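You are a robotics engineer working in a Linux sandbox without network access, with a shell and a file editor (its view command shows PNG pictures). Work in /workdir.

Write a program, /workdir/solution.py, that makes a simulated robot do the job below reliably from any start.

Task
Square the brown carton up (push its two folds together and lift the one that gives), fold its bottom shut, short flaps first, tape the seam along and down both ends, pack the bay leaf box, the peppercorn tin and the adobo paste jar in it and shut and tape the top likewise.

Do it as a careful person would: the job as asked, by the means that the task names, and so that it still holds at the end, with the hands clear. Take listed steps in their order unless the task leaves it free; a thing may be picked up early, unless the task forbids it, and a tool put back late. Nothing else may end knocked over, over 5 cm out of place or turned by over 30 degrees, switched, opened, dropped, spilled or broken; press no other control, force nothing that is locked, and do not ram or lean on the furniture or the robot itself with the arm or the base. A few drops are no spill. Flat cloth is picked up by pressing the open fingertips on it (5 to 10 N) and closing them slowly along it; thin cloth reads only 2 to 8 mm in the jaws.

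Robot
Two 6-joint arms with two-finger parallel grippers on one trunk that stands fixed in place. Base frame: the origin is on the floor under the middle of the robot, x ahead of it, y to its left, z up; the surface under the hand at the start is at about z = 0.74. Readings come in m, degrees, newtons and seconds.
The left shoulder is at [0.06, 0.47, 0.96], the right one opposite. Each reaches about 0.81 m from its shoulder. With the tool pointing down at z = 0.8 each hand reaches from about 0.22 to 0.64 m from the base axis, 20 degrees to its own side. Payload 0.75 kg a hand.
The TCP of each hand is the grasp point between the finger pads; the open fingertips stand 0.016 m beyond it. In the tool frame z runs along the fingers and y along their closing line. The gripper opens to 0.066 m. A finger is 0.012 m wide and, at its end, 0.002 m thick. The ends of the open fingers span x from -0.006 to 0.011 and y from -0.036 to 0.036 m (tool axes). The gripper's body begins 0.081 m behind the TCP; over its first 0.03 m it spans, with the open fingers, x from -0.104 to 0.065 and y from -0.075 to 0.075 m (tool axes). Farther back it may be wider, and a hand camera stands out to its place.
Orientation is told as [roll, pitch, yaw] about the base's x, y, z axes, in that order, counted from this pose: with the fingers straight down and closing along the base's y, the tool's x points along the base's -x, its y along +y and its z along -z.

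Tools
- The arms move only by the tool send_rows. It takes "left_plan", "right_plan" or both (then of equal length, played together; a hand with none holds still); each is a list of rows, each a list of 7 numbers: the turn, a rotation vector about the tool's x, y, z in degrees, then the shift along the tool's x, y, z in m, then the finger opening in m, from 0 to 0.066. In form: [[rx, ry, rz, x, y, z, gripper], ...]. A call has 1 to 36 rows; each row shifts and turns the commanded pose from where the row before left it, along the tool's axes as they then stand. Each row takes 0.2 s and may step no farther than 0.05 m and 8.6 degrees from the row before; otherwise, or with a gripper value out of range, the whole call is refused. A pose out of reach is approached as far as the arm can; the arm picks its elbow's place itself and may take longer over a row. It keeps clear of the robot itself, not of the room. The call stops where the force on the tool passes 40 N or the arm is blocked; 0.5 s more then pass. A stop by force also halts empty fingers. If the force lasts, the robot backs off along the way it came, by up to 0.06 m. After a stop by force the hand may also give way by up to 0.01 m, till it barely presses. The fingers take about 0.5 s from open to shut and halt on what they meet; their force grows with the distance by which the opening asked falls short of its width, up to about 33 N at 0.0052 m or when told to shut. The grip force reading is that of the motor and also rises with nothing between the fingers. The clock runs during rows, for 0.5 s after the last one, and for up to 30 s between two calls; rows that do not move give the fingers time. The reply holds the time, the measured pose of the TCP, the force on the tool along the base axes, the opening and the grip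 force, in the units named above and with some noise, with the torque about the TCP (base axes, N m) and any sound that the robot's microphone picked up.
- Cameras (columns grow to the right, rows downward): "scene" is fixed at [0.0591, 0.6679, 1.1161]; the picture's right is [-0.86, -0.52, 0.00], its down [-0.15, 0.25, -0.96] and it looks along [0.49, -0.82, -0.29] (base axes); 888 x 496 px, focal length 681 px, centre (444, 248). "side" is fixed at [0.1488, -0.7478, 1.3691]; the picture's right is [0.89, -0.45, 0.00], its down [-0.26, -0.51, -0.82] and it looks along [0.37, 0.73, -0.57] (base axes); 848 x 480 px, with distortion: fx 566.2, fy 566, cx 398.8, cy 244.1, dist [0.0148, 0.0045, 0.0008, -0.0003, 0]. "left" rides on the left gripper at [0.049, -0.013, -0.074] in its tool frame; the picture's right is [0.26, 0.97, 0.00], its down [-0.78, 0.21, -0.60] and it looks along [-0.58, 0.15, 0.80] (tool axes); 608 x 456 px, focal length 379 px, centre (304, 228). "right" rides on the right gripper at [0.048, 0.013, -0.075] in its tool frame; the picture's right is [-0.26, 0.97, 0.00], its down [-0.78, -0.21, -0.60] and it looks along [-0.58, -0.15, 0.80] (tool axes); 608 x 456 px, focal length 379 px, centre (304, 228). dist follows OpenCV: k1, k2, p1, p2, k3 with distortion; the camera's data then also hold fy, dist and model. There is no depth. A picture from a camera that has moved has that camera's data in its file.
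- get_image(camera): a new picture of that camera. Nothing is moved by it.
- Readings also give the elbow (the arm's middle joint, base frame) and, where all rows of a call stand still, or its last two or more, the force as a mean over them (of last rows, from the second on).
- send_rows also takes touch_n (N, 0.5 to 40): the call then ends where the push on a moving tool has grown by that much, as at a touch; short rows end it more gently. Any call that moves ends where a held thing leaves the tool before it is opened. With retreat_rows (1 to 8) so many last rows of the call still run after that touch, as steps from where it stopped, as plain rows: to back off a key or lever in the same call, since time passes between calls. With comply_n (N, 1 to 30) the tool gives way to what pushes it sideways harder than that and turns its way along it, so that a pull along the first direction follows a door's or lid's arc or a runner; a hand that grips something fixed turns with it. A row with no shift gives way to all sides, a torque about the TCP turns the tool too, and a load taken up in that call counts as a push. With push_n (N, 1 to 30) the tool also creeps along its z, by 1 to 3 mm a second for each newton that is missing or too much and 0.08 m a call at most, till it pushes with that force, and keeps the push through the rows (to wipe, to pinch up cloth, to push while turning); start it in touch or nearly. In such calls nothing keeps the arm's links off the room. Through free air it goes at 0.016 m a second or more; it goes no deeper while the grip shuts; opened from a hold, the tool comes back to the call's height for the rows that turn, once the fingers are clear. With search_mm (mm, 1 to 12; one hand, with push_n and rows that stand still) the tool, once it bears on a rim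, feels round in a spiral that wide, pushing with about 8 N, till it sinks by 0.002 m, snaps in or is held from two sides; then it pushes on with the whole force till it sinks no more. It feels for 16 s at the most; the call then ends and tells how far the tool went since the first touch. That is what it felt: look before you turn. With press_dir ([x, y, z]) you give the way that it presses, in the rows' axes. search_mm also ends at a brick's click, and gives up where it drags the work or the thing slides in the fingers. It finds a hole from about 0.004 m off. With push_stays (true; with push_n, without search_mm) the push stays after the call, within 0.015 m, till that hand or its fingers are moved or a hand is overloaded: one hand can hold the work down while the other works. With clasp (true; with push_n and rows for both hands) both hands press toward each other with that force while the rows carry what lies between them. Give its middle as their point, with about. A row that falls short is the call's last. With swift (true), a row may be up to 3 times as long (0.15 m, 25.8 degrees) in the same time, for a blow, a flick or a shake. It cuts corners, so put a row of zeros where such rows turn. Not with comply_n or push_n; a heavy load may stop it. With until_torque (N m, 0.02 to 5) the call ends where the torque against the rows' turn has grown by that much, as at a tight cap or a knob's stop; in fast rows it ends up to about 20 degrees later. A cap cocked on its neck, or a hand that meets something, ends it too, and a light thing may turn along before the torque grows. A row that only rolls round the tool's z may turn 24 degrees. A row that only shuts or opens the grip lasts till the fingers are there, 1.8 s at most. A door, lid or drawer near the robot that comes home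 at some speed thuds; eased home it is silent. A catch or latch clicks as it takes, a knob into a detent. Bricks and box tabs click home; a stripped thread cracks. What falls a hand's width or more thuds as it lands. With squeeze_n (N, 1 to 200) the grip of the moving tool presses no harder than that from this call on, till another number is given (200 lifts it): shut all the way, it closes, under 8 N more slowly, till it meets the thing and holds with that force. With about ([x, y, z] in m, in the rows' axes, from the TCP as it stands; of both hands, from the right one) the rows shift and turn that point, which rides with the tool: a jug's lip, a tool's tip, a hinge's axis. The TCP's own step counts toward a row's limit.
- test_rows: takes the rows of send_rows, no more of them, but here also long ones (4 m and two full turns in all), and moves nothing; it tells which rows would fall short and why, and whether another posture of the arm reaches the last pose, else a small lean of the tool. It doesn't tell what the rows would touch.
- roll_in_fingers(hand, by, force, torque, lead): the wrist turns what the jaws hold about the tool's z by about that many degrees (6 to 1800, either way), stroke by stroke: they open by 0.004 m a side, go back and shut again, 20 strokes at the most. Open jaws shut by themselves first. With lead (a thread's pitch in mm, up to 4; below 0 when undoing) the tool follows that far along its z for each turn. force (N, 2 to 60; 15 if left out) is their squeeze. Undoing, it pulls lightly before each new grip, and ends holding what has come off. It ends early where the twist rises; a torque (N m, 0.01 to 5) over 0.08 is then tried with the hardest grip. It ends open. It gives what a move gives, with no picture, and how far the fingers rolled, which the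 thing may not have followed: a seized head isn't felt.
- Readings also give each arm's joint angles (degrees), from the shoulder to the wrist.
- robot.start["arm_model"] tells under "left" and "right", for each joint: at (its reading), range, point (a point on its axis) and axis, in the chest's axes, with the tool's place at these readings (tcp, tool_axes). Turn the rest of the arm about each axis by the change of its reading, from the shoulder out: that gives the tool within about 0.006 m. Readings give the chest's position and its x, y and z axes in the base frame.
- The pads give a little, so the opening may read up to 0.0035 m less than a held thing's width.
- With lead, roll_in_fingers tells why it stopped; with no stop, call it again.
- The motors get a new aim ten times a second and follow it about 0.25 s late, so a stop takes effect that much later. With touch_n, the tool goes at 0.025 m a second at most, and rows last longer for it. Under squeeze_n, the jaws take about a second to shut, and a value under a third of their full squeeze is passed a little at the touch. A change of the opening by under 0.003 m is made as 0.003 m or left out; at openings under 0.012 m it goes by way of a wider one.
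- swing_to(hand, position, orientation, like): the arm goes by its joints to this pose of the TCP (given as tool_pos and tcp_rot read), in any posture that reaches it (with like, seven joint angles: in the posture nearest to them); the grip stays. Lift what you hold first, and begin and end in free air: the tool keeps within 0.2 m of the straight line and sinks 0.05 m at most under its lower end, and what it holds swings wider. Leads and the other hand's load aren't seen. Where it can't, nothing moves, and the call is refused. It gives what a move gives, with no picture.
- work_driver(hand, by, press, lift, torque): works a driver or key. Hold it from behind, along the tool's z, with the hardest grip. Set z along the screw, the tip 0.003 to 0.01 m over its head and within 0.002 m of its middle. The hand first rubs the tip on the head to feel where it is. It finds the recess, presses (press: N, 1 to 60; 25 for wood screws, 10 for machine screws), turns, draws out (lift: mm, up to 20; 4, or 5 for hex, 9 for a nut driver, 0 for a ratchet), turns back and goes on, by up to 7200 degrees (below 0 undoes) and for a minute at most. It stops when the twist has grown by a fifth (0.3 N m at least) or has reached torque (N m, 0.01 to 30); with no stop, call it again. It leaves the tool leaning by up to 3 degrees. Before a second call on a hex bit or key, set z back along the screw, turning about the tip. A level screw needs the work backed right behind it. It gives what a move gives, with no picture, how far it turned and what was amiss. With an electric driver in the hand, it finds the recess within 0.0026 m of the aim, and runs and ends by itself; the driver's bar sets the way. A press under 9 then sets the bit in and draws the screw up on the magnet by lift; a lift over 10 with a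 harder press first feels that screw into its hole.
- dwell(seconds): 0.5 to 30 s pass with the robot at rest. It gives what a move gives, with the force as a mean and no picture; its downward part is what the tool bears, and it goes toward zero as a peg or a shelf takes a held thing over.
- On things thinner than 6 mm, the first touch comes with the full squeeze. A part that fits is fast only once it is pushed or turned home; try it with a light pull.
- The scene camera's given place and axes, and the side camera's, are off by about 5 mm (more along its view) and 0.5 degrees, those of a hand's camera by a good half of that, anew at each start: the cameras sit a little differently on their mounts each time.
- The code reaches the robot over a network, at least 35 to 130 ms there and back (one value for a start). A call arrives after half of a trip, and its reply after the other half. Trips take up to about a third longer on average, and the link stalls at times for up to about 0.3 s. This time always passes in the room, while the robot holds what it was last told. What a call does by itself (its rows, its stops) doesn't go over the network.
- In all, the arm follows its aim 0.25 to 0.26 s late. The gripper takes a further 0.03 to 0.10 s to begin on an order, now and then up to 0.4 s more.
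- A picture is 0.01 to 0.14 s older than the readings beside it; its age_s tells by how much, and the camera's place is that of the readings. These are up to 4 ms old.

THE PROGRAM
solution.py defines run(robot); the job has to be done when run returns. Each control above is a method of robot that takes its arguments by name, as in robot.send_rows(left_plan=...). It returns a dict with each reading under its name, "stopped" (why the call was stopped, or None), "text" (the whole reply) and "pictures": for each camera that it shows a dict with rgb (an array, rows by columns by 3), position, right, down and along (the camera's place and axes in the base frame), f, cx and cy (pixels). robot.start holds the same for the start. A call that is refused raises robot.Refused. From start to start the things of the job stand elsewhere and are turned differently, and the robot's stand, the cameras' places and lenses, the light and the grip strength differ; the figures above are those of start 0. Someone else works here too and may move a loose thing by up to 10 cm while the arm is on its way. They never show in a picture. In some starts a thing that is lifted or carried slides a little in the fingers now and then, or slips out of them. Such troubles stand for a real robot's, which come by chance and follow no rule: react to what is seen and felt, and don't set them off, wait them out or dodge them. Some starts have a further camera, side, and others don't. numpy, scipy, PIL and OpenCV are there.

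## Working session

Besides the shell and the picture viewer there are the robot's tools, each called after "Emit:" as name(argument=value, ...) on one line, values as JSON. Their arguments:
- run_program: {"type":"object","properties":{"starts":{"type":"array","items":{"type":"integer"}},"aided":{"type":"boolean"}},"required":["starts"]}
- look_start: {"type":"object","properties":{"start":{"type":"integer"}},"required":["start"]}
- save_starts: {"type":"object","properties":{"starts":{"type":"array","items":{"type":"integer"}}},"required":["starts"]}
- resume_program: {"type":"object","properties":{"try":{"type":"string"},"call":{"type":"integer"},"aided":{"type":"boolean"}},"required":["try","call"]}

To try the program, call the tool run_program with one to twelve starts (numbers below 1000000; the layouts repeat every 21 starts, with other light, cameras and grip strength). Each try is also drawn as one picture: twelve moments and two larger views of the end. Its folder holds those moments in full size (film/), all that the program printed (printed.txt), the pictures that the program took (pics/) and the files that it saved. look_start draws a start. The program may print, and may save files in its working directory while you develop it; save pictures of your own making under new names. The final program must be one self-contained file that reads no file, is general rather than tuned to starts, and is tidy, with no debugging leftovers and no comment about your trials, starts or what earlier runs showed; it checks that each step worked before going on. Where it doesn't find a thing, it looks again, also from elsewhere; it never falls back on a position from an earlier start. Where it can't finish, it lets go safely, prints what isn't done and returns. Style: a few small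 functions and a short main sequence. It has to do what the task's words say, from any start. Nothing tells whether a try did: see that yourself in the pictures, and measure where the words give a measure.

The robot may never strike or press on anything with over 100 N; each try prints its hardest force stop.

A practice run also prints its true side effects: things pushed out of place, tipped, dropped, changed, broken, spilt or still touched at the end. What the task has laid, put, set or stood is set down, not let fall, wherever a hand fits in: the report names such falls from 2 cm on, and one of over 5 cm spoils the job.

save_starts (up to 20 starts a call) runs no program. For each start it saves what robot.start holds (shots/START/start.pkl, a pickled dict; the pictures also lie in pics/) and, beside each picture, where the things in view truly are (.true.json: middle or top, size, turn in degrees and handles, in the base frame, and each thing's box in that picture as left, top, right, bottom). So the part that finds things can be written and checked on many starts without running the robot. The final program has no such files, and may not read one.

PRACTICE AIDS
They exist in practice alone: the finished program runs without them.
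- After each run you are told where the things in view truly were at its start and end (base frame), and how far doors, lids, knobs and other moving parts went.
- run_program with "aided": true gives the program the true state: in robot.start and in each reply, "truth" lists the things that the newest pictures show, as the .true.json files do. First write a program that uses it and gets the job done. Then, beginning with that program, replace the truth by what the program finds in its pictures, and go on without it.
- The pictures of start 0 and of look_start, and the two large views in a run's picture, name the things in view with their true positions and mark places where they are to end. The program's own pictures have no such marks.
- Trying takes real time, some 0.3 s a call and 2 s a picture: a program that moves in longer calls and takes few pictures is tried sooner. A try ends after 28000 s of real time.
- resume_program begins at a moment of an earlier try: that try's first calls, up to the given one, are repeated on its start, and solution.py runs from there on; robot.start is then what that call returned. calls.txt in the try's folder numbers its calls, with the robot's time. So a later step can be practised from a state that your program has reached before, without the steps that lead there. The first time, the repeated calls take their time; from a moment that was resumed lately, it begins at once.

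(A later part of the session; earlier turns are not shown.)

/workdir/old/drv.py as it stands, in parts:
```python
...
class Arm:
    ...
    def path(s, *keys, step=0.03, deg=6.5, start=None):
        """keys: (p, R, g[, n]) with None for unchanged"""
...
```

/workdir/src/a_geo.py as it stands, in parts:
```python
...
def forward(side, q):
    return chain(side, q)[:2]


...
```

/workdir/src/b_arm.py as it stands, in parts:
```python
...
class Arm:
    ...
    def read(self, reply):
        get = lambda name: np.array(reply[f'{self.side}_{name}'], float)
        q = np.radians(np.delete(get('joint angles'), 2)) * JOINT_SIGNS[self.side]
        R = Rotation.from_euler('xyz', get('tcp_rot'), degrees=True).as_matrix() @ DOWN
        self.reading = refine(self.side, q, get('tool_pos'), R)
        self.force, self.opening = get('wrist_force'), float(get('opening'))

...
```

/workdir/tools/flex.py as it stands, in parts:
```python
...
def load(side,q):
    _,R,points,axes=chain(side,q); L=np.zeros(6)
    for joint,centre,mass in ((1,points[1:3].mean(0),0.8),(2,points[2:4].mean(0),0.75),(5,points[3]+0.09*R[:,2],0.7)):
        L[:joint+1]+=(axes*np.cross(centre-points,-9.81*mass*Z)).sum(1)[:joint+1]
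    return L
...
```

```bash
cd /workdir && ls runs/069_start331 runs/069_start331/film; ls runs/069_start331/pics | awk -F_ '{print $1"_"$2}' | grep png | tr '\n' ' '; cat tools/montage.py; cat src/c_see.py
```

```text
runs/069_start331:
calls.txt
ck_b_tape1.pkl
ck_plan.pkl
ck_square.pkl
ck_survey.pkl
ck_upend.pkl
film
film.png
log.pkl
log.txt
pics
printed.txt
solution.py

runs/069_start331/film:
00_0s.png
01_49s.png
02_88s.png
03_128s.png
04_185s.png
05_266s.png
06_372s.png
07_514s.png
08_710s.png
09_838s.png
10_987s.png
11_1100s.png
000_left.png 000_right.png 000_scene.png 000_side.png 004_right.png 006_right.png 009_right.png 011_right.png 014_right.png 016_right.png 020_left.png 023_left.png 025_left.png 028_left.png 030_left.png 035_right.png 037_right.png 040_right.png 042_left.png 044_left.png 047_left.png 049_left.png 051_left.png 054_left.png 056_left.png 058_left.png 062_right.png 065_right.png 116_left.png 117_right.png 119_right.png 121_right.png 165_left.png 166_right.png 185_left.png 186_right.png 207_left.png 208_right.png 239_left.png 240_right.png 269_right.png 275_left.png 276_right.png 293_left.png 294_right.png 314_right.png 316_right.png 318_right.png 321_right.png 328_right.png 330_right.png 356_left.png 357_right.png 362_left.png 363_right.png 386_right.png 388_right.png 390_right.png 393_right.png 401_right.png 403_right.png 427_left.png 428_right.png 442_left.png 443_right.png 455_left.png 456_right.png 466_left.png 467_right.png 479_left.png 480_right.png 492_left.png 493_right.png 506_left.png 507_right.png 512_left.png 513_right.png 527_left.png 528_right.png 541_left.png 542_right.png 554_left.png 555_right.png 568_left.png 569_right.png 574_left.png 575_right.png 587_left.png 588_right.png 601_left.png 602_right.png 615_left.png 616_right.png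 630_left.png 631_right.png 636_left.png 637_right.png 650_left.png 651_right.png 664_left.png 665_right.png 676_left.png 677_right.png 691_left.png 692_right.png import sys
from PIL import Image, ImageDraw
def montage(files, out, cols=3, w=600, labels=None):
    ims=[Image.open(f).convert('RGB') if isinstance(f,str) else Image.fromarray(f) for f in files]
    ims=[im.resize((w,int(im.height*w/im.width)),Image.LANCZOS) for im in ims]
    h=max(im.height for im in ims)
    rows=(len(ims)+cols-1)//cols
    M=Image.new('RGB',(w*cols,h*rows))
    for i,im in enumerate(ims):
        lab=labels[i] if labels else (files[i][-28:] if isinstance(files[i],str) else str(i))
        ImageDraw.Draw(im).text((3,3),lab,fill=(255,255,0))
        M.paste(im,((i%cols)*w,(i//cols)*h))
    M.save(out)
if __name__=='__main__':
    montage(sys.argv[4:],sys.argv[1],int(sys.argv[2]),int(sys.argv[3]))
# ---------------------------------------------------------------- pictures

def mount(side):
    """Place and axes (right, down, along) of a hand camera in the tool's frame."""
    s = 1 if side == 'left' else -1
    return V(0.0484, -0.0126 * s, -0.0741), frame(V(-0.5775, 0.153 * s, 0.802), V(0.2565 * s, 0.9665, 0))


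def camera_pose(side, q, errors):
    p, R = forward(side, q + errors[:6])
    place, axes = mount(side)
    return p + R @ (place + errors[6:9]), R @ spin(errors[9:]) @ axes


def looking(side, eye, spot, roll):
    """A pose that puts the camera at eye, or as near as the arm reaches, with spot in the free part of the picture."""
    place, axes = mount(side)
    for share, rolled in itertools.product(np.arange(0, 0.6, 0.06), (0, 40, -40, 80, -80)):
        point = eye + (SHOULDER[side] - eye) * V(share, share, 0)
        along = unit(spot - point)
        R = frame(along, np.cross(heading(roll + rolled), along)) @ rx(math.radians(-8)) @ axes.T
        p = point - R @ place
        if np.linalg.norm(p - R[:, 2] * HAND - SHOULDER[side]) < 0.572 and inverse(side, p, R) is not None:
            break
    return p, R, OPEN


def finger_points(opening):
    """Points on the hull of each finger, in the tool's frame."""
    finger = np.vstack([block((-0.002 - 0.02 * t, 0.007 + 0.026 * t), opening / 2 + V(0.003 * t, 0.002 + 0.022 * t), [z])
                        for t, z in ((0, 0.016), (0.25, 0.003), (0.5, -0.01), (1, -0.036), (1, -0.06))])
    return finger, finger * V(1, -1, 1)


def disc(radius):
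    return cv2.getStructuringElement(cv2.MORPH_ELLIPSE, (2 * radius + 1,) * 2)


def sample(image, pixels, outside=0):
    return map_coordinates(image, [pixels[..., 1], pixels[..., 0]], order=1, cval=outside)


class View:
    """A picture from a hand camera."""

    def __init__(self, arm, picture):
        self.arm = arm
        self.focal, self.centre = picture['f'], V(picture['cx'], picture['cy']) - 0.5
        place, axes = mount(arm.side)
        R = np.column_stack([picture['right'], picture['down'], picture['along']]) @ axes.T
        self.q = refine(arm.side, arm.reading, picture['position'] - R @ place, R)
        self.rgb = cv2.GaussianBlur(picture['rgb'].astype(np.float32), (0, 0), 0.7)
        self.hidden = np.ones(self.rgb.shape[:2], np.float32)
        self.hidden[3:-3, 3:-3] = 0
        for corners in finger_points(arm.opening):
            hull = cv2.convexHull(self.pixels(corners, (place, axes)).astype(np.int32))
            cv2.fillConvexPoly(self.hidden, hull, 1)
            cv2.polylines(self.hidden, [hull], True, 1, 34)

    @property
    def pose(self):
        return camera_pose(self.arm.side, self.q, self.arm.errors)

    def pixels(self, points, pose=None):
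        place, axes = pose or self.pose
        seen = (points - place) @ axes
        return seen[..., :2] / np.maximum(seen[..., 2:], 0.005) * self.focal + self.centre

    def tint(self, blur=1.0):
        """Log ratios of red to green and of green to blue: colour whatever the brightness."""
        return -np.diff(np.log(cv2.GaussianBlur(self.rgb, (0, 0), blur) + 2), axis=2)

    def commonest(self, low, high):
        """The commonest tint within a range."""
        tints = self.tint(1.5)[(self.hidden == 0) & (self.rgb.mean(2) > 45)]
        bins = [np.arange(a, b, 0.01) for a, b in zip(low, high)]
        counts = cv2.GaussianBlur(np.histogram2d(*tints.T, bins)[0], (0, 0), 1.5, borderType=cv2.BORDER_CONSTANT)
        return V(*low) + 0.01 * (V(*np.unravel_index(counts.argmax(), counts.shape)) + 0.5)

    def likeness(self, tint, spread):
        """From 0 to 1: how near each pixel comes to a tint."""
        return np.exp(-(((self.tint() - tint) / spread) ** 2).sum(2) / 2).astype(np.float32) * (self.rgb.max(2) > 22)

    def marks(self, colour):
        """From -1 to 1: whether each pixel has a colour; 0 where it is hidden or dark."""
        low, high, least, bridge = colour
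        tint = self.tint() - self.arm.grey
        hue, strength = np.degrees(np.arctan2(tint[..., 1], tint[..., 0])), np.linalg.norm(tint, axis=2)
        marks = np.where((hue > low) & (hue < high), np.clip(3 * (strength / least - 1), -1, 1), -1)
        marks = cv2.morphologyEx(marks.astype(np.float32), cv2.MORPH_CLOSE, disc(bridge))
        return marks * (1 - self.hidden) * np.clip(self.rgb.max(2) / 20 - 1, 0, 1)

    def cover(self, bodies, pose):
        """The pixels that convex bodies, each given by its corners, would cover."""
        mask = np.zeros(self.hidden.shape, np.uint8)
        for corners in bodies:
            cv2.fillConvexPoly(mask, cv2.convexHull((self.pixels(corners, pose) * 16).astype(np.int32)), 1, shift=4)
        return mask

    def from_above(self, image, height, middle, size, cell):
        """image laid out on a level plane (rows along x, columns along y), zero where it is hidden."""
        steps = np.arange(-size, size + cell / 2, cell)
        grid = np.stack(np.broadcast_arrays(middle[0] + steps[:, None], middle[1] + steps, height), -1)
        return sample(image * (1 - self.hidden), self.pixels(grid)).astype(np.float32), grid


def best_match(plan, grid, bodies, yaws, rim):
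    """Score and site at which the ground plan of convex bodies, with a rim of something else, best matches a plan view."""
    cell = grid[1, 0, 0] - grid[0, 0, 0]
    half = round((np.linalg.norm(np.vstack(bodies)[:, :2], axis=1).max() + rim) / cell)
    best = (-np.inf, None)
    for yaw in yaws:
        shape = np.zeros((2 * half + 1,) * 2, np.float32)
        for body in bodies:
            cells = Site(NONE, yaw).points(body)[:, 1::-1] / cell + half
            cv2.fillConvexPoly(shape, cv2.convexHull((cells * 16).astype(np.int32)), 1, shift=4)
        kernel = 2 * shape - cv2.dilate(shape, disc(round(rim / cell)))
        scores = cv2.filter2D(plan, -1, kernel, borderType=cv2.BORDER_CONSTANT) / np.abs(kernel).sum()
        at = np.unravel_index(scores.argmax(), scores.shape)
        if scores[at] > best[0]:
            best = (scores[at], Site(V(*grid[at][:2], TABLE), yaw))
    return best


def find_edges(view, image, pixels, normals, reach, least):
    """Along each normal, the pixel where image drops most, and whether the drop is clear."""
    steps = np.arange(-reach, reach + 0.01, 0.25 if reach < 5 else 0.5)
    line = pixels[:, None] + normals[:, None] * steps[:, None]
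    drop = sample(image, line - normals[:, None]) - sample(image, line + normals[:, None])
    drop[sample(view.hidden, line, 1) > 0] = 0
    at = drop.argmax(1)
    return line[np.arange(len(line)), at], (drop.max(1) > least) & (at > 0) & (at < len(steps) - 1)


def climb(score, x, steps):
    """Pattern search for the x with the highest score."""
    best = score(x)
    for size in (1, 0.5, 0.25, 0.12):
        for _ in range(15):
            before = x
            for step in np.diag(steps * size)[steps != 0]:
                for trial in (x + step, x - step):
                    if (value := score(trial)) > best:
                        x, best = trial, value
                        break
            if x is before:
                break
    return x


def outline(view, bodies):
    """Points on the outline of convex bodies, as a mix of their corners; and the outward direction at each."""
    corners, mixes, normals, first = view.pixels(np.vstack(bodies)), [], [], 0
    for body in bodies:
        hull = first + cv2.convexHull(corners[first:first + len(body)].astype(np.float32), returnPoints=False).ravel()
        first += len(body)
        for a, b in zip(hull, np.roll(hull, -1)):
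            side = corners[b] - corners[a]
            count = round(np.linalg.norm(side) / 5)
            for share in (np.arange(count) + 0.5) / max(count, 1):
                mixes.append(np.bincount([a, b], [1 - share, share], len(corners)))
                normals.append(unit(side[::-1] * V(1, -1)))
    mixes, normals = np.reshape(mixes, (-1, len(corners))), np.reshape(normals, (-1, 2))
    outer = sample(view.cover(bodies, view.pose), mixes @ corners + 2 * normals) == 0
    keep = outer & (sample(view.hidden, mixes @ corners, 1) == 0)
    return mixes[keep], normals[keep]


def fit_outline(views, colour, bodies, guess, doubt):
    """Numbers (x, y, yaw, ...) for which bodies() has the outline of a colour.

    Also returns the share of the outline that is seen there, and by how many pixels the colour prevails within it.
    """
    marks, poses = [view.marks(colour) for view in views], [view.pose for view in views]
    x, doubt = V(*guess), V(*doubt)

    def overlap(x):
        parts = bodies(x)
        return sum(cv2.sumElems(cv2.copyTo(image, view.cover(parts, pose)))[0]
                   for view, pose, image in zip(views, poses, marks))

    def misses(x):
        corners = np.vstack(bodies(x))
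        return np.concatenate([((mixes @ view.pixels(corners, pose) - found) * normals).sum(1)
                               for view, pose, (mixes, found, normals) in zip(views, poses, edges)])

    x = climb(overlap, x, doubt / 2 * ((np.arange(len(x)) < 3) | (doubt > 10)))
    for reach in (14, 8, 4, 3):
        edges, count = [], 0
        for view, image in zip(views, marks):
            mixes, normals = outline(view, bodies(x))
            found, clear = find_edges(view, image, mixes @ view.pixels(np.vstack(bodies(x))), normals, reach, 0.4)
            edges.append((mixes[clear], found[clear], normals[clear]))
            count += len(mixes)
        scaled = least_squares(lambda y: np.r_[misses(guess + y * doubt), 3 * y], (x - guess) / (doubt + 1e-9),
                               loss='soft_l1' if reach > 5 else 'cauchy', f_scale=1.5, xtol=1e-3, ftol=1e-4).x
        x = guess + scaled * doubt
    return x, (np.abs(misses(x)) < 2.5).sum() / max(count, 20), overlap(x)


# ---------------------------------------------------------------- the flat carton, and calibration on it

LONG, WIDE, HIGH, FLAP, BOARD = 0.22, 0.15, 0.101, 0.076, 0.0035
CARD_SPREAD = V(0.05, 0.07)


def flat_outline():
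    """Points on the flat carton's upper edges, and the outward direction at each.

    The frame stands on the table under the middle of the front wall, x toward the right fold.
    """
    edges = [((-0.11, 0.046), (-0.11, -0.046)), ((0.26, -0.046), (0.26, 0.046))]
    for left, right, end in ((-0.107, 0.037, 0.123), (0.043, 0.257, 0.127)):
        corners = [(right, 0.052), (right, end), (left, end), (left, 0.052)]
        for a, b in zip(corners, corners[1:]):
            edges += [(a, b), ((b[0], -b[1]), (a[0], -a[1]))]
    points, outward = [], []
    for a, b in np.array(edges):
        n = int(np.linalg.norm(b - a) / 0.006)
        for t in (np.arange(n) + 0.5) / n:
            x, y = a + (b - a) * t
            points.append((x, y, min(0.0125, 0.0081 + 0.035 * (x + 0.11))))
            outward.append(unit(np.cross(np.r_[b - a, 0], Z)))
    return np.array(points), np.array(outward)


def spot_flat(view):
    """The flat carton's rough site in a picture, or None."""
    card = view.likeness(view.commonest((0.17, 0.3), (0.5, 0.62)), CARD_SPREAD)
    plan, grid = view.from_above(2 * card - 1, TABLE + 0.01, V(0.45, -0.15), 0.5, 0.005)
    score, middle = best_match(plan, grid, [block((-0.183, 0.183), (-0.123, 0.123), [0])], range(-180, 0, 3), 0.03)
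    return middle.moved(u=-0.075) if score > 0.25 else None


def locate_camera(view):
    """The camera's pose in the flat carton's frame and the covariance of that, or None."""
    rough = spot_flat(view)
    if rough is None:
        return None
    B, (place, axes) = rough.axes, view.pose
    pose = lambda x: (B.T @ (place - rough.place) + x[:3], spin(x[3:]) @ B.T @ axes)
    points, outward = flat_outline()
    slot = (np.abs(points[:, 0] - 0.04) < 0.004) & (np.abs(outward[:, 0]) > 0.5)
    warmth, x = view.rgb[..., 0] - view.rgb[..., 2], np.zeros(6)
    for reach in (28, 15, 8, 4, 2.5, 2.5):
        pixels = view.pixels(points, pose(x))
        along = view.pixels(points + 0.001 * np.cross(Z, outward), pose(x)) - pixels
        normals = along[:, ::-1] * V(-1, 1) / np.linalg.norm(along, axis=1)[:, None]
        found, clear = find_edges(view, warmth, pixels, normals, reach, 8)
        clear &= ~slot | (reach < 10)
        miss = lambda x: ((view.pixels(points[clear], pose(x)) - found[clear]) * normals[clear]).sum(1)
        fit = least_squares(lambda x: np.r_[miss(x), x[:3] / 0.02, x[3:] / 0.06], x,
                            loss='cauchy', f_scale=max(0.5, reach / 6))
        x = fit.x
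    return (*pose(x), np.linalg.inv(fit.jac.T @ fit.jac)) if (np.abs(miss(x)) < 0.8).sum() > 70 else None


ERROR_SIZES = np.r_[np.radians([1.5, 0.5, 0.5, 3, 2, 3]), [0.003] * 3, np.radians([0.3] * 3)]


def adjust(sightings, rough):
    """Errors of both arms and the carton's site that explain all sightings, and each one's misfit."""
    weights = [np.linalg.cholesky(np.linalg.inv(0.5 * spread + np.diag([4e-4] * 3 + [1.2e-3] * 3) ** 2)).T
               for _, (_, _, spread) in sightings]

    def unpack(x):
        errors = {'left': x[:12] * ERROR_SIZES, 'right': x[12:24] * ERROR_SIZES}
        return errors, rough.moved(0.05 * x[24], 0.05 * x[25], 0, 10 * x[26])

    def misfits(x):
        errors, flat = unpack(x)
        for (view, (eye, axes, _)), weight in zip(sightings, weights):
            p, R = camera_pose(view.arm.side, view.q, errors[view.arm.side])
            yield weight @ np.r_[(p - flat.place) @ flat.axes - eye, rotvec(flat.axes.T @ R @ axes.T)]

    x = least_squares(lambda x: np.concatenate([*misfits(x), x]), np.zeros(27), loss='soft_l1', f_scale=2).x
    return *unpack(x), np.array([np.linalg.norm(m) for m in misfits(x)])
```

```bash
cd /workdir && python3 tools/montage.py view/a.png 3 600 runs/069_start331/film/09_838s.png runs/069_start331/pics/{356_left,357_right,427_left,428_right,466_left,467_right,314_right,328_right}.png && python3 - <<'E'
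import pickle
L=pickle.load(open('/workdir/runs/069_start331/log.pkl','rb'))
T={}
for e in L:
    for t in e['rep'].get('truth',[]): T[t['name']]=t
for n,t in T.items(): print(n, {k:v for k,v in t.items() if k not in ('name','box')})
E
```

```text
brown carton {'centre': [0.42, -0.189, 0.866], 'size': [0.22, 0.101, 0.004], 'yaw': 78.0, 'tilt': 90, 'foot_top_z': [0.816, 0.917]}
bay leaf box {'centre': [0.492, 0.083, 0.762], 'size': [0.09, 0.05, 0.036], 'yaw': -115.0, 'tilt': 0, 'foot_top_z': [0.744, 0.78]}
brown carton inside {'top': [0.345, -0.173, 0.911], 'size': [0.208, 0.138], 'yaw': 78.0}
peppercorn tin {'centre': [0.422, 0.122, 0.764], 'size': [0.053, 0.053, 0.041], 'yaw': -119.0, 'tilt': 0, 'foot_top_z': [0.744, 0.785]}
adobo paste jar {'centre': [0.352, 0.161, 0.764], 'size': [0.053, 0.053, 0.041], 'yaw': -119.0, 'tilt': 0, 'foot_top_z': [0.744, 0.785]}
leaflet {'centre': [0.623, -0.264, 0.873], 'size': [0.42, 0.193, 0.265], 'yaw': -80.0, 'tilt': 0, 'foot_top_z': [0.74, 1.005]}
brown carton back top flap {'centre': [0.27, -0.158, 0.778], 'handles': [[0.271, -0.158, 0.748]], 'moves': 'turns', 'axis': [-0.2, -0.98, 0.0], 'pivot': [0.27, -0.158, 0.816], 'now': 0.9, 'shut_open': [90.0, 0.0]}
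pink tray {'centre': [0.422, 0.122, 0.747], 'size': [0.17, 0.26, 0.014], 'yaw': -119.0, 'tilt': 0, 'foot_top_z': [0.74, 0.754]}
brown carton front top flap {'centre': [0.421, -0.189, 0.778], 'handles': [[0.421, -0.189, 0.748]], 'moves': 'turns', 'axis': [0.2, 0.98, 0.0], 'pivot': [0.42, -0.189, 0.816], 'now': -0.3, 'shut_open': [90.0, 0.0]}
brown carton left top flap {'centre': [0.322, -0.283, 0.782], 'handles': [[0.322, -0.283, 0.752]], 'moves': 'turns', 'axis': [0.98, -0.2, 0.0], 'pivot': [0.322, -0.283, 0.82], 'now': -0.0, 'shut_open': [90.0, 0.0]}
brown carton back wall {'centre': [0.27, -0.158, 0.866], 'moves': 'turns', 'axis': [0.0, 0.0, 1.0], 'pivot': [0.294, -0.05, 0.866], 'now': 90.0, 'shut_open': [90.0, 0.0]}
brown carton left wall {'centre': [0.322, -0.283, 0.866], 'moves': 'turns', 'axis': [0.0, 0.0, 1.0], 'pivot': [0.249, -0.266, 0.866], 'now': 90.0, 'shut_open': [90.0, 0.0]}
brown carton back bottom flap {'centre': [0.307, -0.165, 0.917], 'handles': [[0.344, -0.136, 0.917]], 'moves': 'turns', 'axis': [0.2, 0.98, 0.0], 'pivot': [0.27, -0.158, 0.917], 'now': 90.0, 'shut_open': [90.0, 0.0]}
brown carton left bottom flap {'centre': [0.33, -0.245, 0.913], 'handles': [[0.313, -0.211, 0.914]], 'moves': 'turns', 'axis': [-0.98, 0.2, 0.0], 'pivot': [0.322, -0.283, 0.913], 'now': 89.7, 'shut_open': [90.0, 0.0]}
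brown carton front bottom flap {'centre': [0.383, -0.181, 0.917], 'handles': [[0.347, -0.21, 0.917]], 'moves': 'turns', 'axis': [-0.2, -0.98, 0.0], 'pivot': [0.42, -0.189, 0.917], 'now': 90.0, 'shut_open': [90.0, 0.0]}
red tape gun {'centre': [0.33, -0.666, 0.769], 'size': [0.307, 0.125, 0.058], 'yaw': 8.0, 'tilt': 0, 'foot_top_z': [0.74, 0.798], 'handles': [[0.24, -0.696, 0.769]]}
brown carton right wall {'centre': [0.367, -0.064, 0.866], 'moves': 'turns', 'axis': [0.0, 0.0, 1.0], 'pivot': [0.441, -0.08, 0.866], 'now': 90.0, 'shut_open': [90.0, 0.0]}
brown carton right top flap {'centre': [0.368, -0.064, 0.782], 'handles': [[0.368, -0.064, 0.752]], 'moves': 'turns', 'axis': [-0.98, 0.2, 0.0], 'pivot': [0.368, -0.064, 0.82], 'now': 0.1, 'shut_open': [90.0, 0.0]}
brown carton right bottom flap {'centre': [0.36, -0.101, 0.913], 'handles': [[0.377, -0.135, 0.914]], 'moves': 'turns', 'axis': [0.98, -0.2, 0.0], 'pivot': [0.368, -0.064, 0.913], 'now': 89.7, 'shut_open': [90.0, 0.0]}
```

View /workdir/view/a.png

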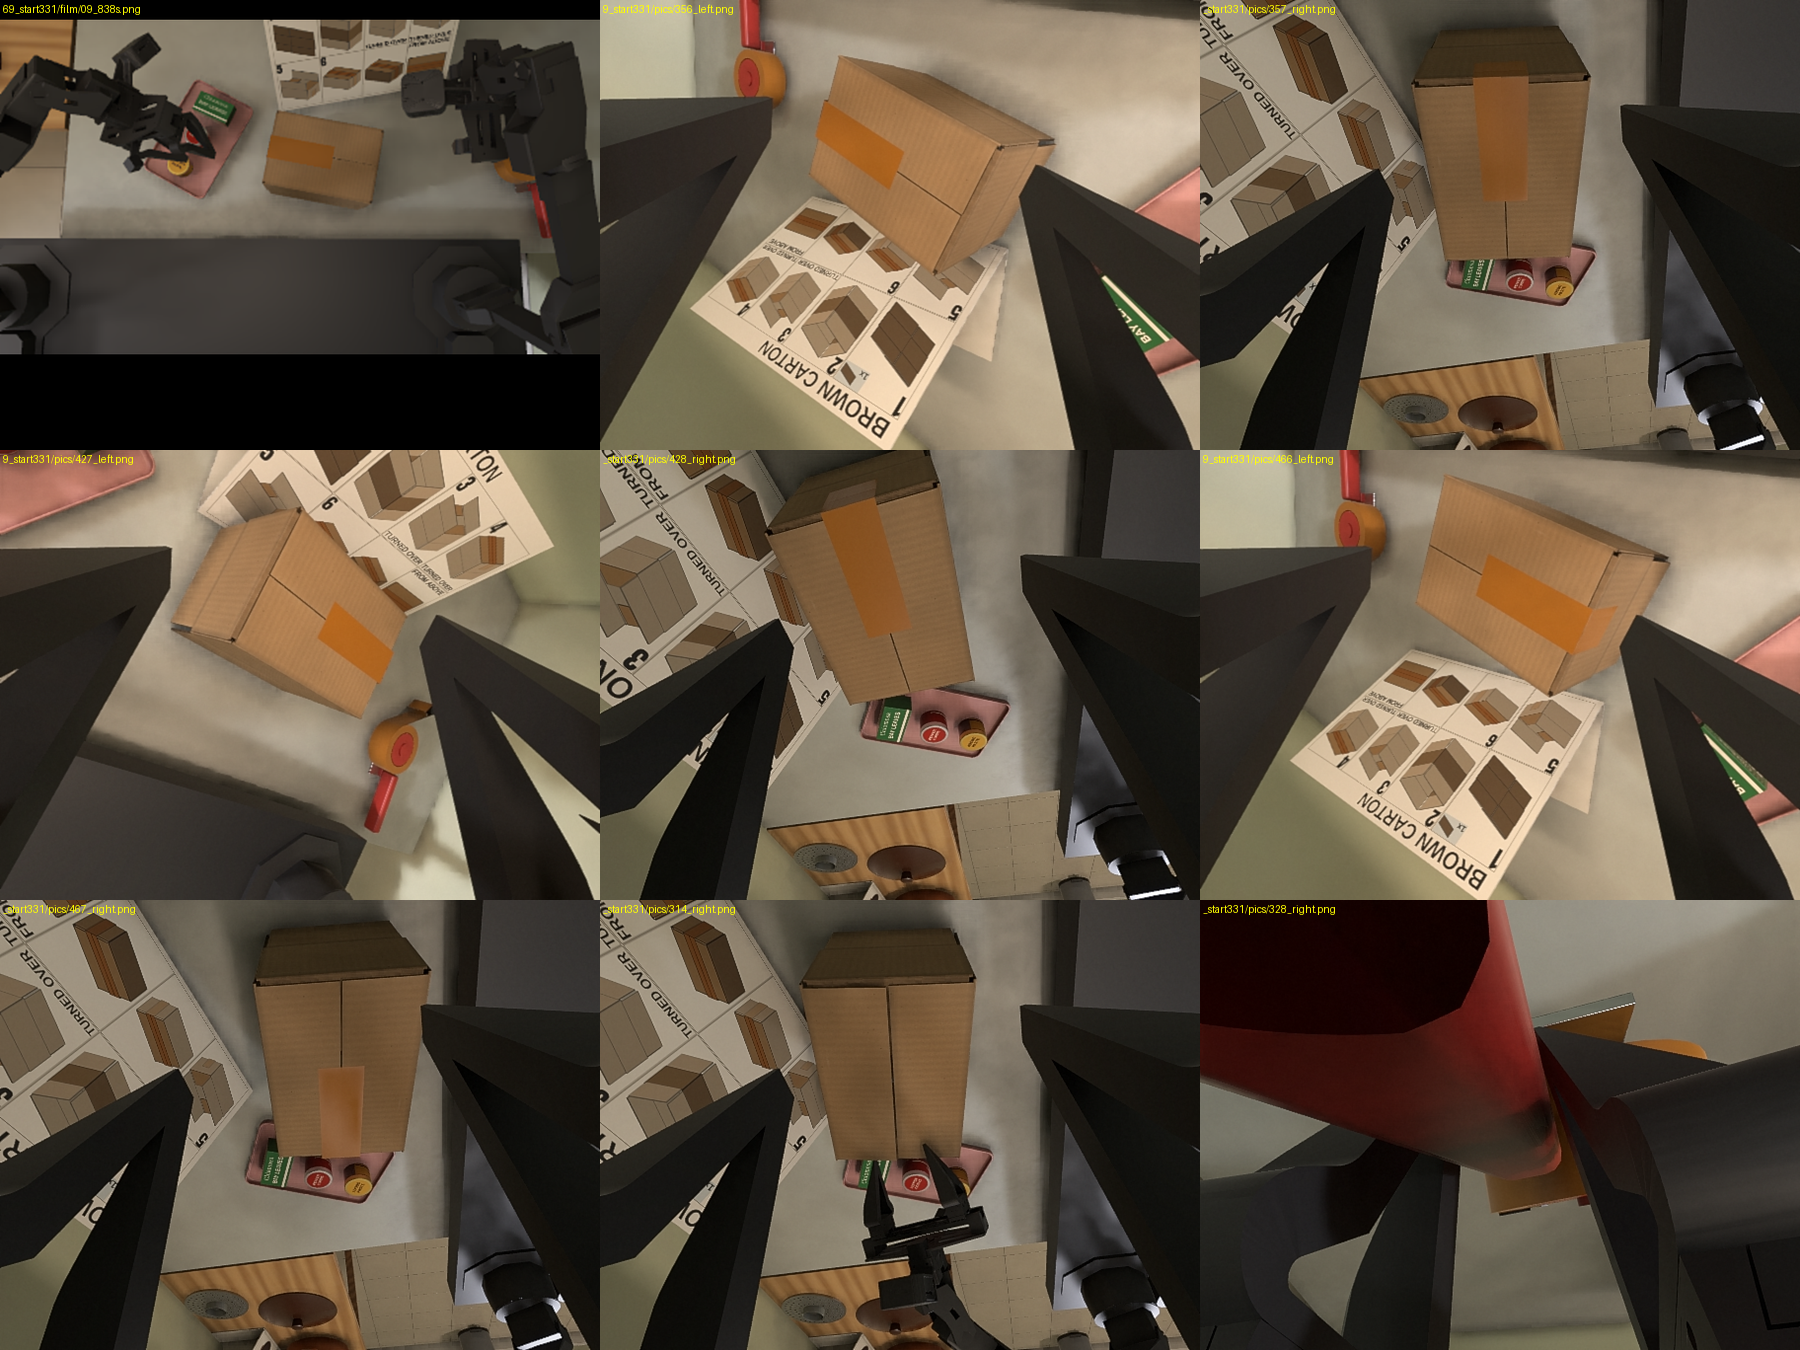

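```bash
cd /workdir && grep -n "site \[" runs/069_start331/log.txt | head -12 | cut -c1-150; cat tools/lib.py; python3 - <<'E'
import pickle,sys
sys.path.insert(0,'/workdir/tools')
import numpy as np
np.set_printoptions(precision=3,suppress=True)
exec(open('/workdir/src/a_geo.py').read())
L=pickle.load(open('/workdir/runs/069_start331/log.pkl','rb'))
for e in L:
    if 420<=e['call']<=428 and e['arms']:
        print(e['call'],e['name'],[ (forward(s,e['arms'][s]['target']+e['arms'][s]['errors'][:6])[0]) for s in ('left','right')], e['rep'].get('left_tool_pos'), e['rep'].get('right_tool_pos'))
E
```

```text
12:    site [ 0.351 -0.162] -100 cost 2.2 {} present 3.0
13:    site [ 0.387 -0.181] -99 cost 0.3 {} 
14:    site [ 0.384 -0.18 ] -103 cost 1.3 {6: 0.6} 
15:    site [ 0.387 -0.181] -99 cost 0.0 {} 
16:    site [ 0.354 -0.181] -94 cost 1.5 {} 
17:    site [ 0.354 -0.18 ] -103 cost 1.1 {} 
18:    site [ 0.34  -0.666] 9 cost 0.5 {} 
19:    site [ 0.34  -0.594] 9 cost 0.1 {} 
22:    site [ 0.351 -0.165] -99 cost 2.2 {} present 3.2
39:    site [ 0.355 -0.165] -97 cost 2.2 {} present 3.1
64:    site [ 0.387 -0.181] -99 cost 0.3 {} present 0.7
111:    site [ 0.387 -0.181] -99 cost 0.3 {} present 7.6
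import sys, pickle, json, glob, time
sys.path.insert(0,'/workdir/tools')
for _f in sorted(glob.glob('/workdir/src/[a-x]_*.py')): exec(compile(open(_f).read(),_f,'exec'))
np.set_printoptions(precision=4, suppress=True, linewidth=170)
from montage import montage
def layout(s):
    T={}
    for f in glob.glob(f'/workdir/shots/{s}/pics/*.true.json'):
        for t in json.load(open(f))['things']: T[t['name'].replace('brown carton ','')]=t
    i=T['inside']; B=turn(Z,i['yaw']); c=V(*i['top'][:2],TABLE)+B@V(0,0.0447,0)
    return T,c,i['yaw']
def rectify(view,o,ea,eb,ra,rb,res,grid=0.01,gamma=0.7):
    a=np.arange(ra[0],ra[1],res); b=np.arange(rb[1],rb[0],-res); A,B=np.meshgrid(a,b)
    u=view.pixels(o+A[...,None]*ea+B[...,None]*eb).astype(np.float32)
    im=cv2.remap(view.rgb,u[...,0],u[...,1],cv2.INTER_CUBIC); im=(255*(np.clip(im,0,255)/255.)**gamma).astype(np.uint8)
    if grid:
        ov=im.copy()
        for k in range(int(np.ceil(ra[0]/grid)),int(ra[1]/grid)+1):
            x=int(round((k*grid-ra[0])/res)); cv2.line(ov,(x,0),(x,len(b)),(0,255,255) if k%5==0 else (0,90,255),1)
        for k in range(int(np.ceil(rb[0]/grid)),int(rb[1]/grid)+1):
            y=int(round((rb[1]-k*grid)/res)); cv2.line(ov,(0,y),(len(a),y),(0,255,255) if k%5==0 else (0,90,255),1)
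        im=cv2.addWeighted(im,0.7,ov,0.3,0)
        for k in range(int(np.ceil(ra[0]/grid/5)),int(ra[1]/grid/5)+1): cv2.putText(im,str(int(round(k*5000*grid))),(int((k*5*grid-ra[0])/res),12),0,0.45,(255,255,0))
        for k in range(int(np.ceil(rb[0]/grid/5)),int(rb[1]/grid/5)+1): cv2.putText(im,str(int(round(k*5000*grid))),(0,int((rb[1]-k*5*grid)/res)),0,0.45,(255,255,0))
    return im
def loadpic(f):
    p=json.load(open(f.replace('.png','.json'))); p={k:np.array(v) if isinstance(v,list) else v for k,v in p.items()}; p['rgb']=cv2.imread(f)[...,::-1].copy(); return p
class FakeArm:
    def __init__(s,side,pic,errors,opening=OPEN,near=None):
        s.side=side; s.errors=errors; s.opening=opening; place,axes=mount(side)
        R=np.column_stack([pic['right'],pic['down'],pic['along']])@axes.T; U,_,W=np.linalg.svd(R); R=U@W
        s.reading=near if near is not None else inverse(side,pic['position']-R@place,R)
def views_of(run, errors=None, upto=10**6):
    """Hand-camera views of a run: (call, View, truth so far)."""
    d=glob.glob(f'/workdir/runs/{run}')[0]; log=pickle.load(open(d+'/log.pkl','rb')); fs=[f for f in sorted(glob.glob(d+'/pics/*.png')) if '/000_' not in f]
    n=sum(e['name']=='get_image' for e in log); fs=fs[len(fs)-n:]; k=0; T={}; out=[]
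    if errors is None and glob.glob(d+'/ck_*.pkl'): errors={s:a['errors'] for s,a in pickle.load(open(glob.glob(d+'/ck_*.pkl')[0],'rb'))['arms'].items()}
    for e in log:
        for t in e['rep'].get('truth',[]): T[t['name'].replace('brown carton ','')]=dict(t,call=e['call'])
        if e['name']=='get_image':
            side=e['kw']['camera']; f=fs[k]; k+=1
            if side not in('left','right') or e['call']>upto: continue
            assert side in f,(f,side)
            A=Arm.__new__(Arm); A.__dict__.update(e['arms'][side]); A.errors=errors[side] if errors else A.errors
            v=View(A,loadpic(f)); v.file=f; out.append((e['call'],v,dict(T)))
    return out
420 send_rows [array([ 0.364, -0.019,  1.029]), array([ 0.326, -0.33 ,  1.031])] [0.3614, -0.021, 1.0304] [0.324, -0.3318, 1.038]
421 send_rows [array([ 0.362, -0.034,  0.899]), array([ 0.328, -0.315,  0.901])] [0.3597, -0.0355, 0.9018] [0.3299, -0.3168, 0.9095]
422 send_rows [array([ 0.362, -0.034,  0.899]), array([ 0.328, -0.315,  0.901])] [0.3608, -0.0369, 0.9008] [0.3293, -0.3157, 0.9077]
423 send_rows [array([ 0.359, -0.049,  0.899]), array([ 0.331, -0.3  ,  0.901])] [0.3618, -0.0499, 0.9002] [0.3313, -0.3039, 0.907]
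424 send_rows [array([ 0.359, -0.049,  0.899]), array([ 0.331, -0.3  ,  0.901])] [0.3636, -0.0499, 0.9] [0.3317, -0.303, 0.9054]
425 send_rows [array([ 0.402, -0.055,  0.899]), array([ 0.371, -0.306,  0.901])] [0.4038, -0.0554, 0.8989] [0.3711, -0.3087, 0.9067]
426 send_rows [array([ 0.402, -0.055,  0.899]), array([ 0.371, -0.306,  0.901])] [0.404, -0.0551, 0.898] [0.3714, -0.3089, 0.9066]
427 send_rows [array([ 0.405, -0.035,  0.899]), array([ 0.368, -0.326,  0.901])] [0.4028, -0.0379, 0.8979] [0.3682, -0.3266, 0.9058]
428 send_rows [array([ 0.407, -0.02 ,  1.039]), array([ 0.366, -0.341,  1.041])] [0.4054, -0.0242, 1.0384] [0.3625, -0.3433, 1.0461]
```

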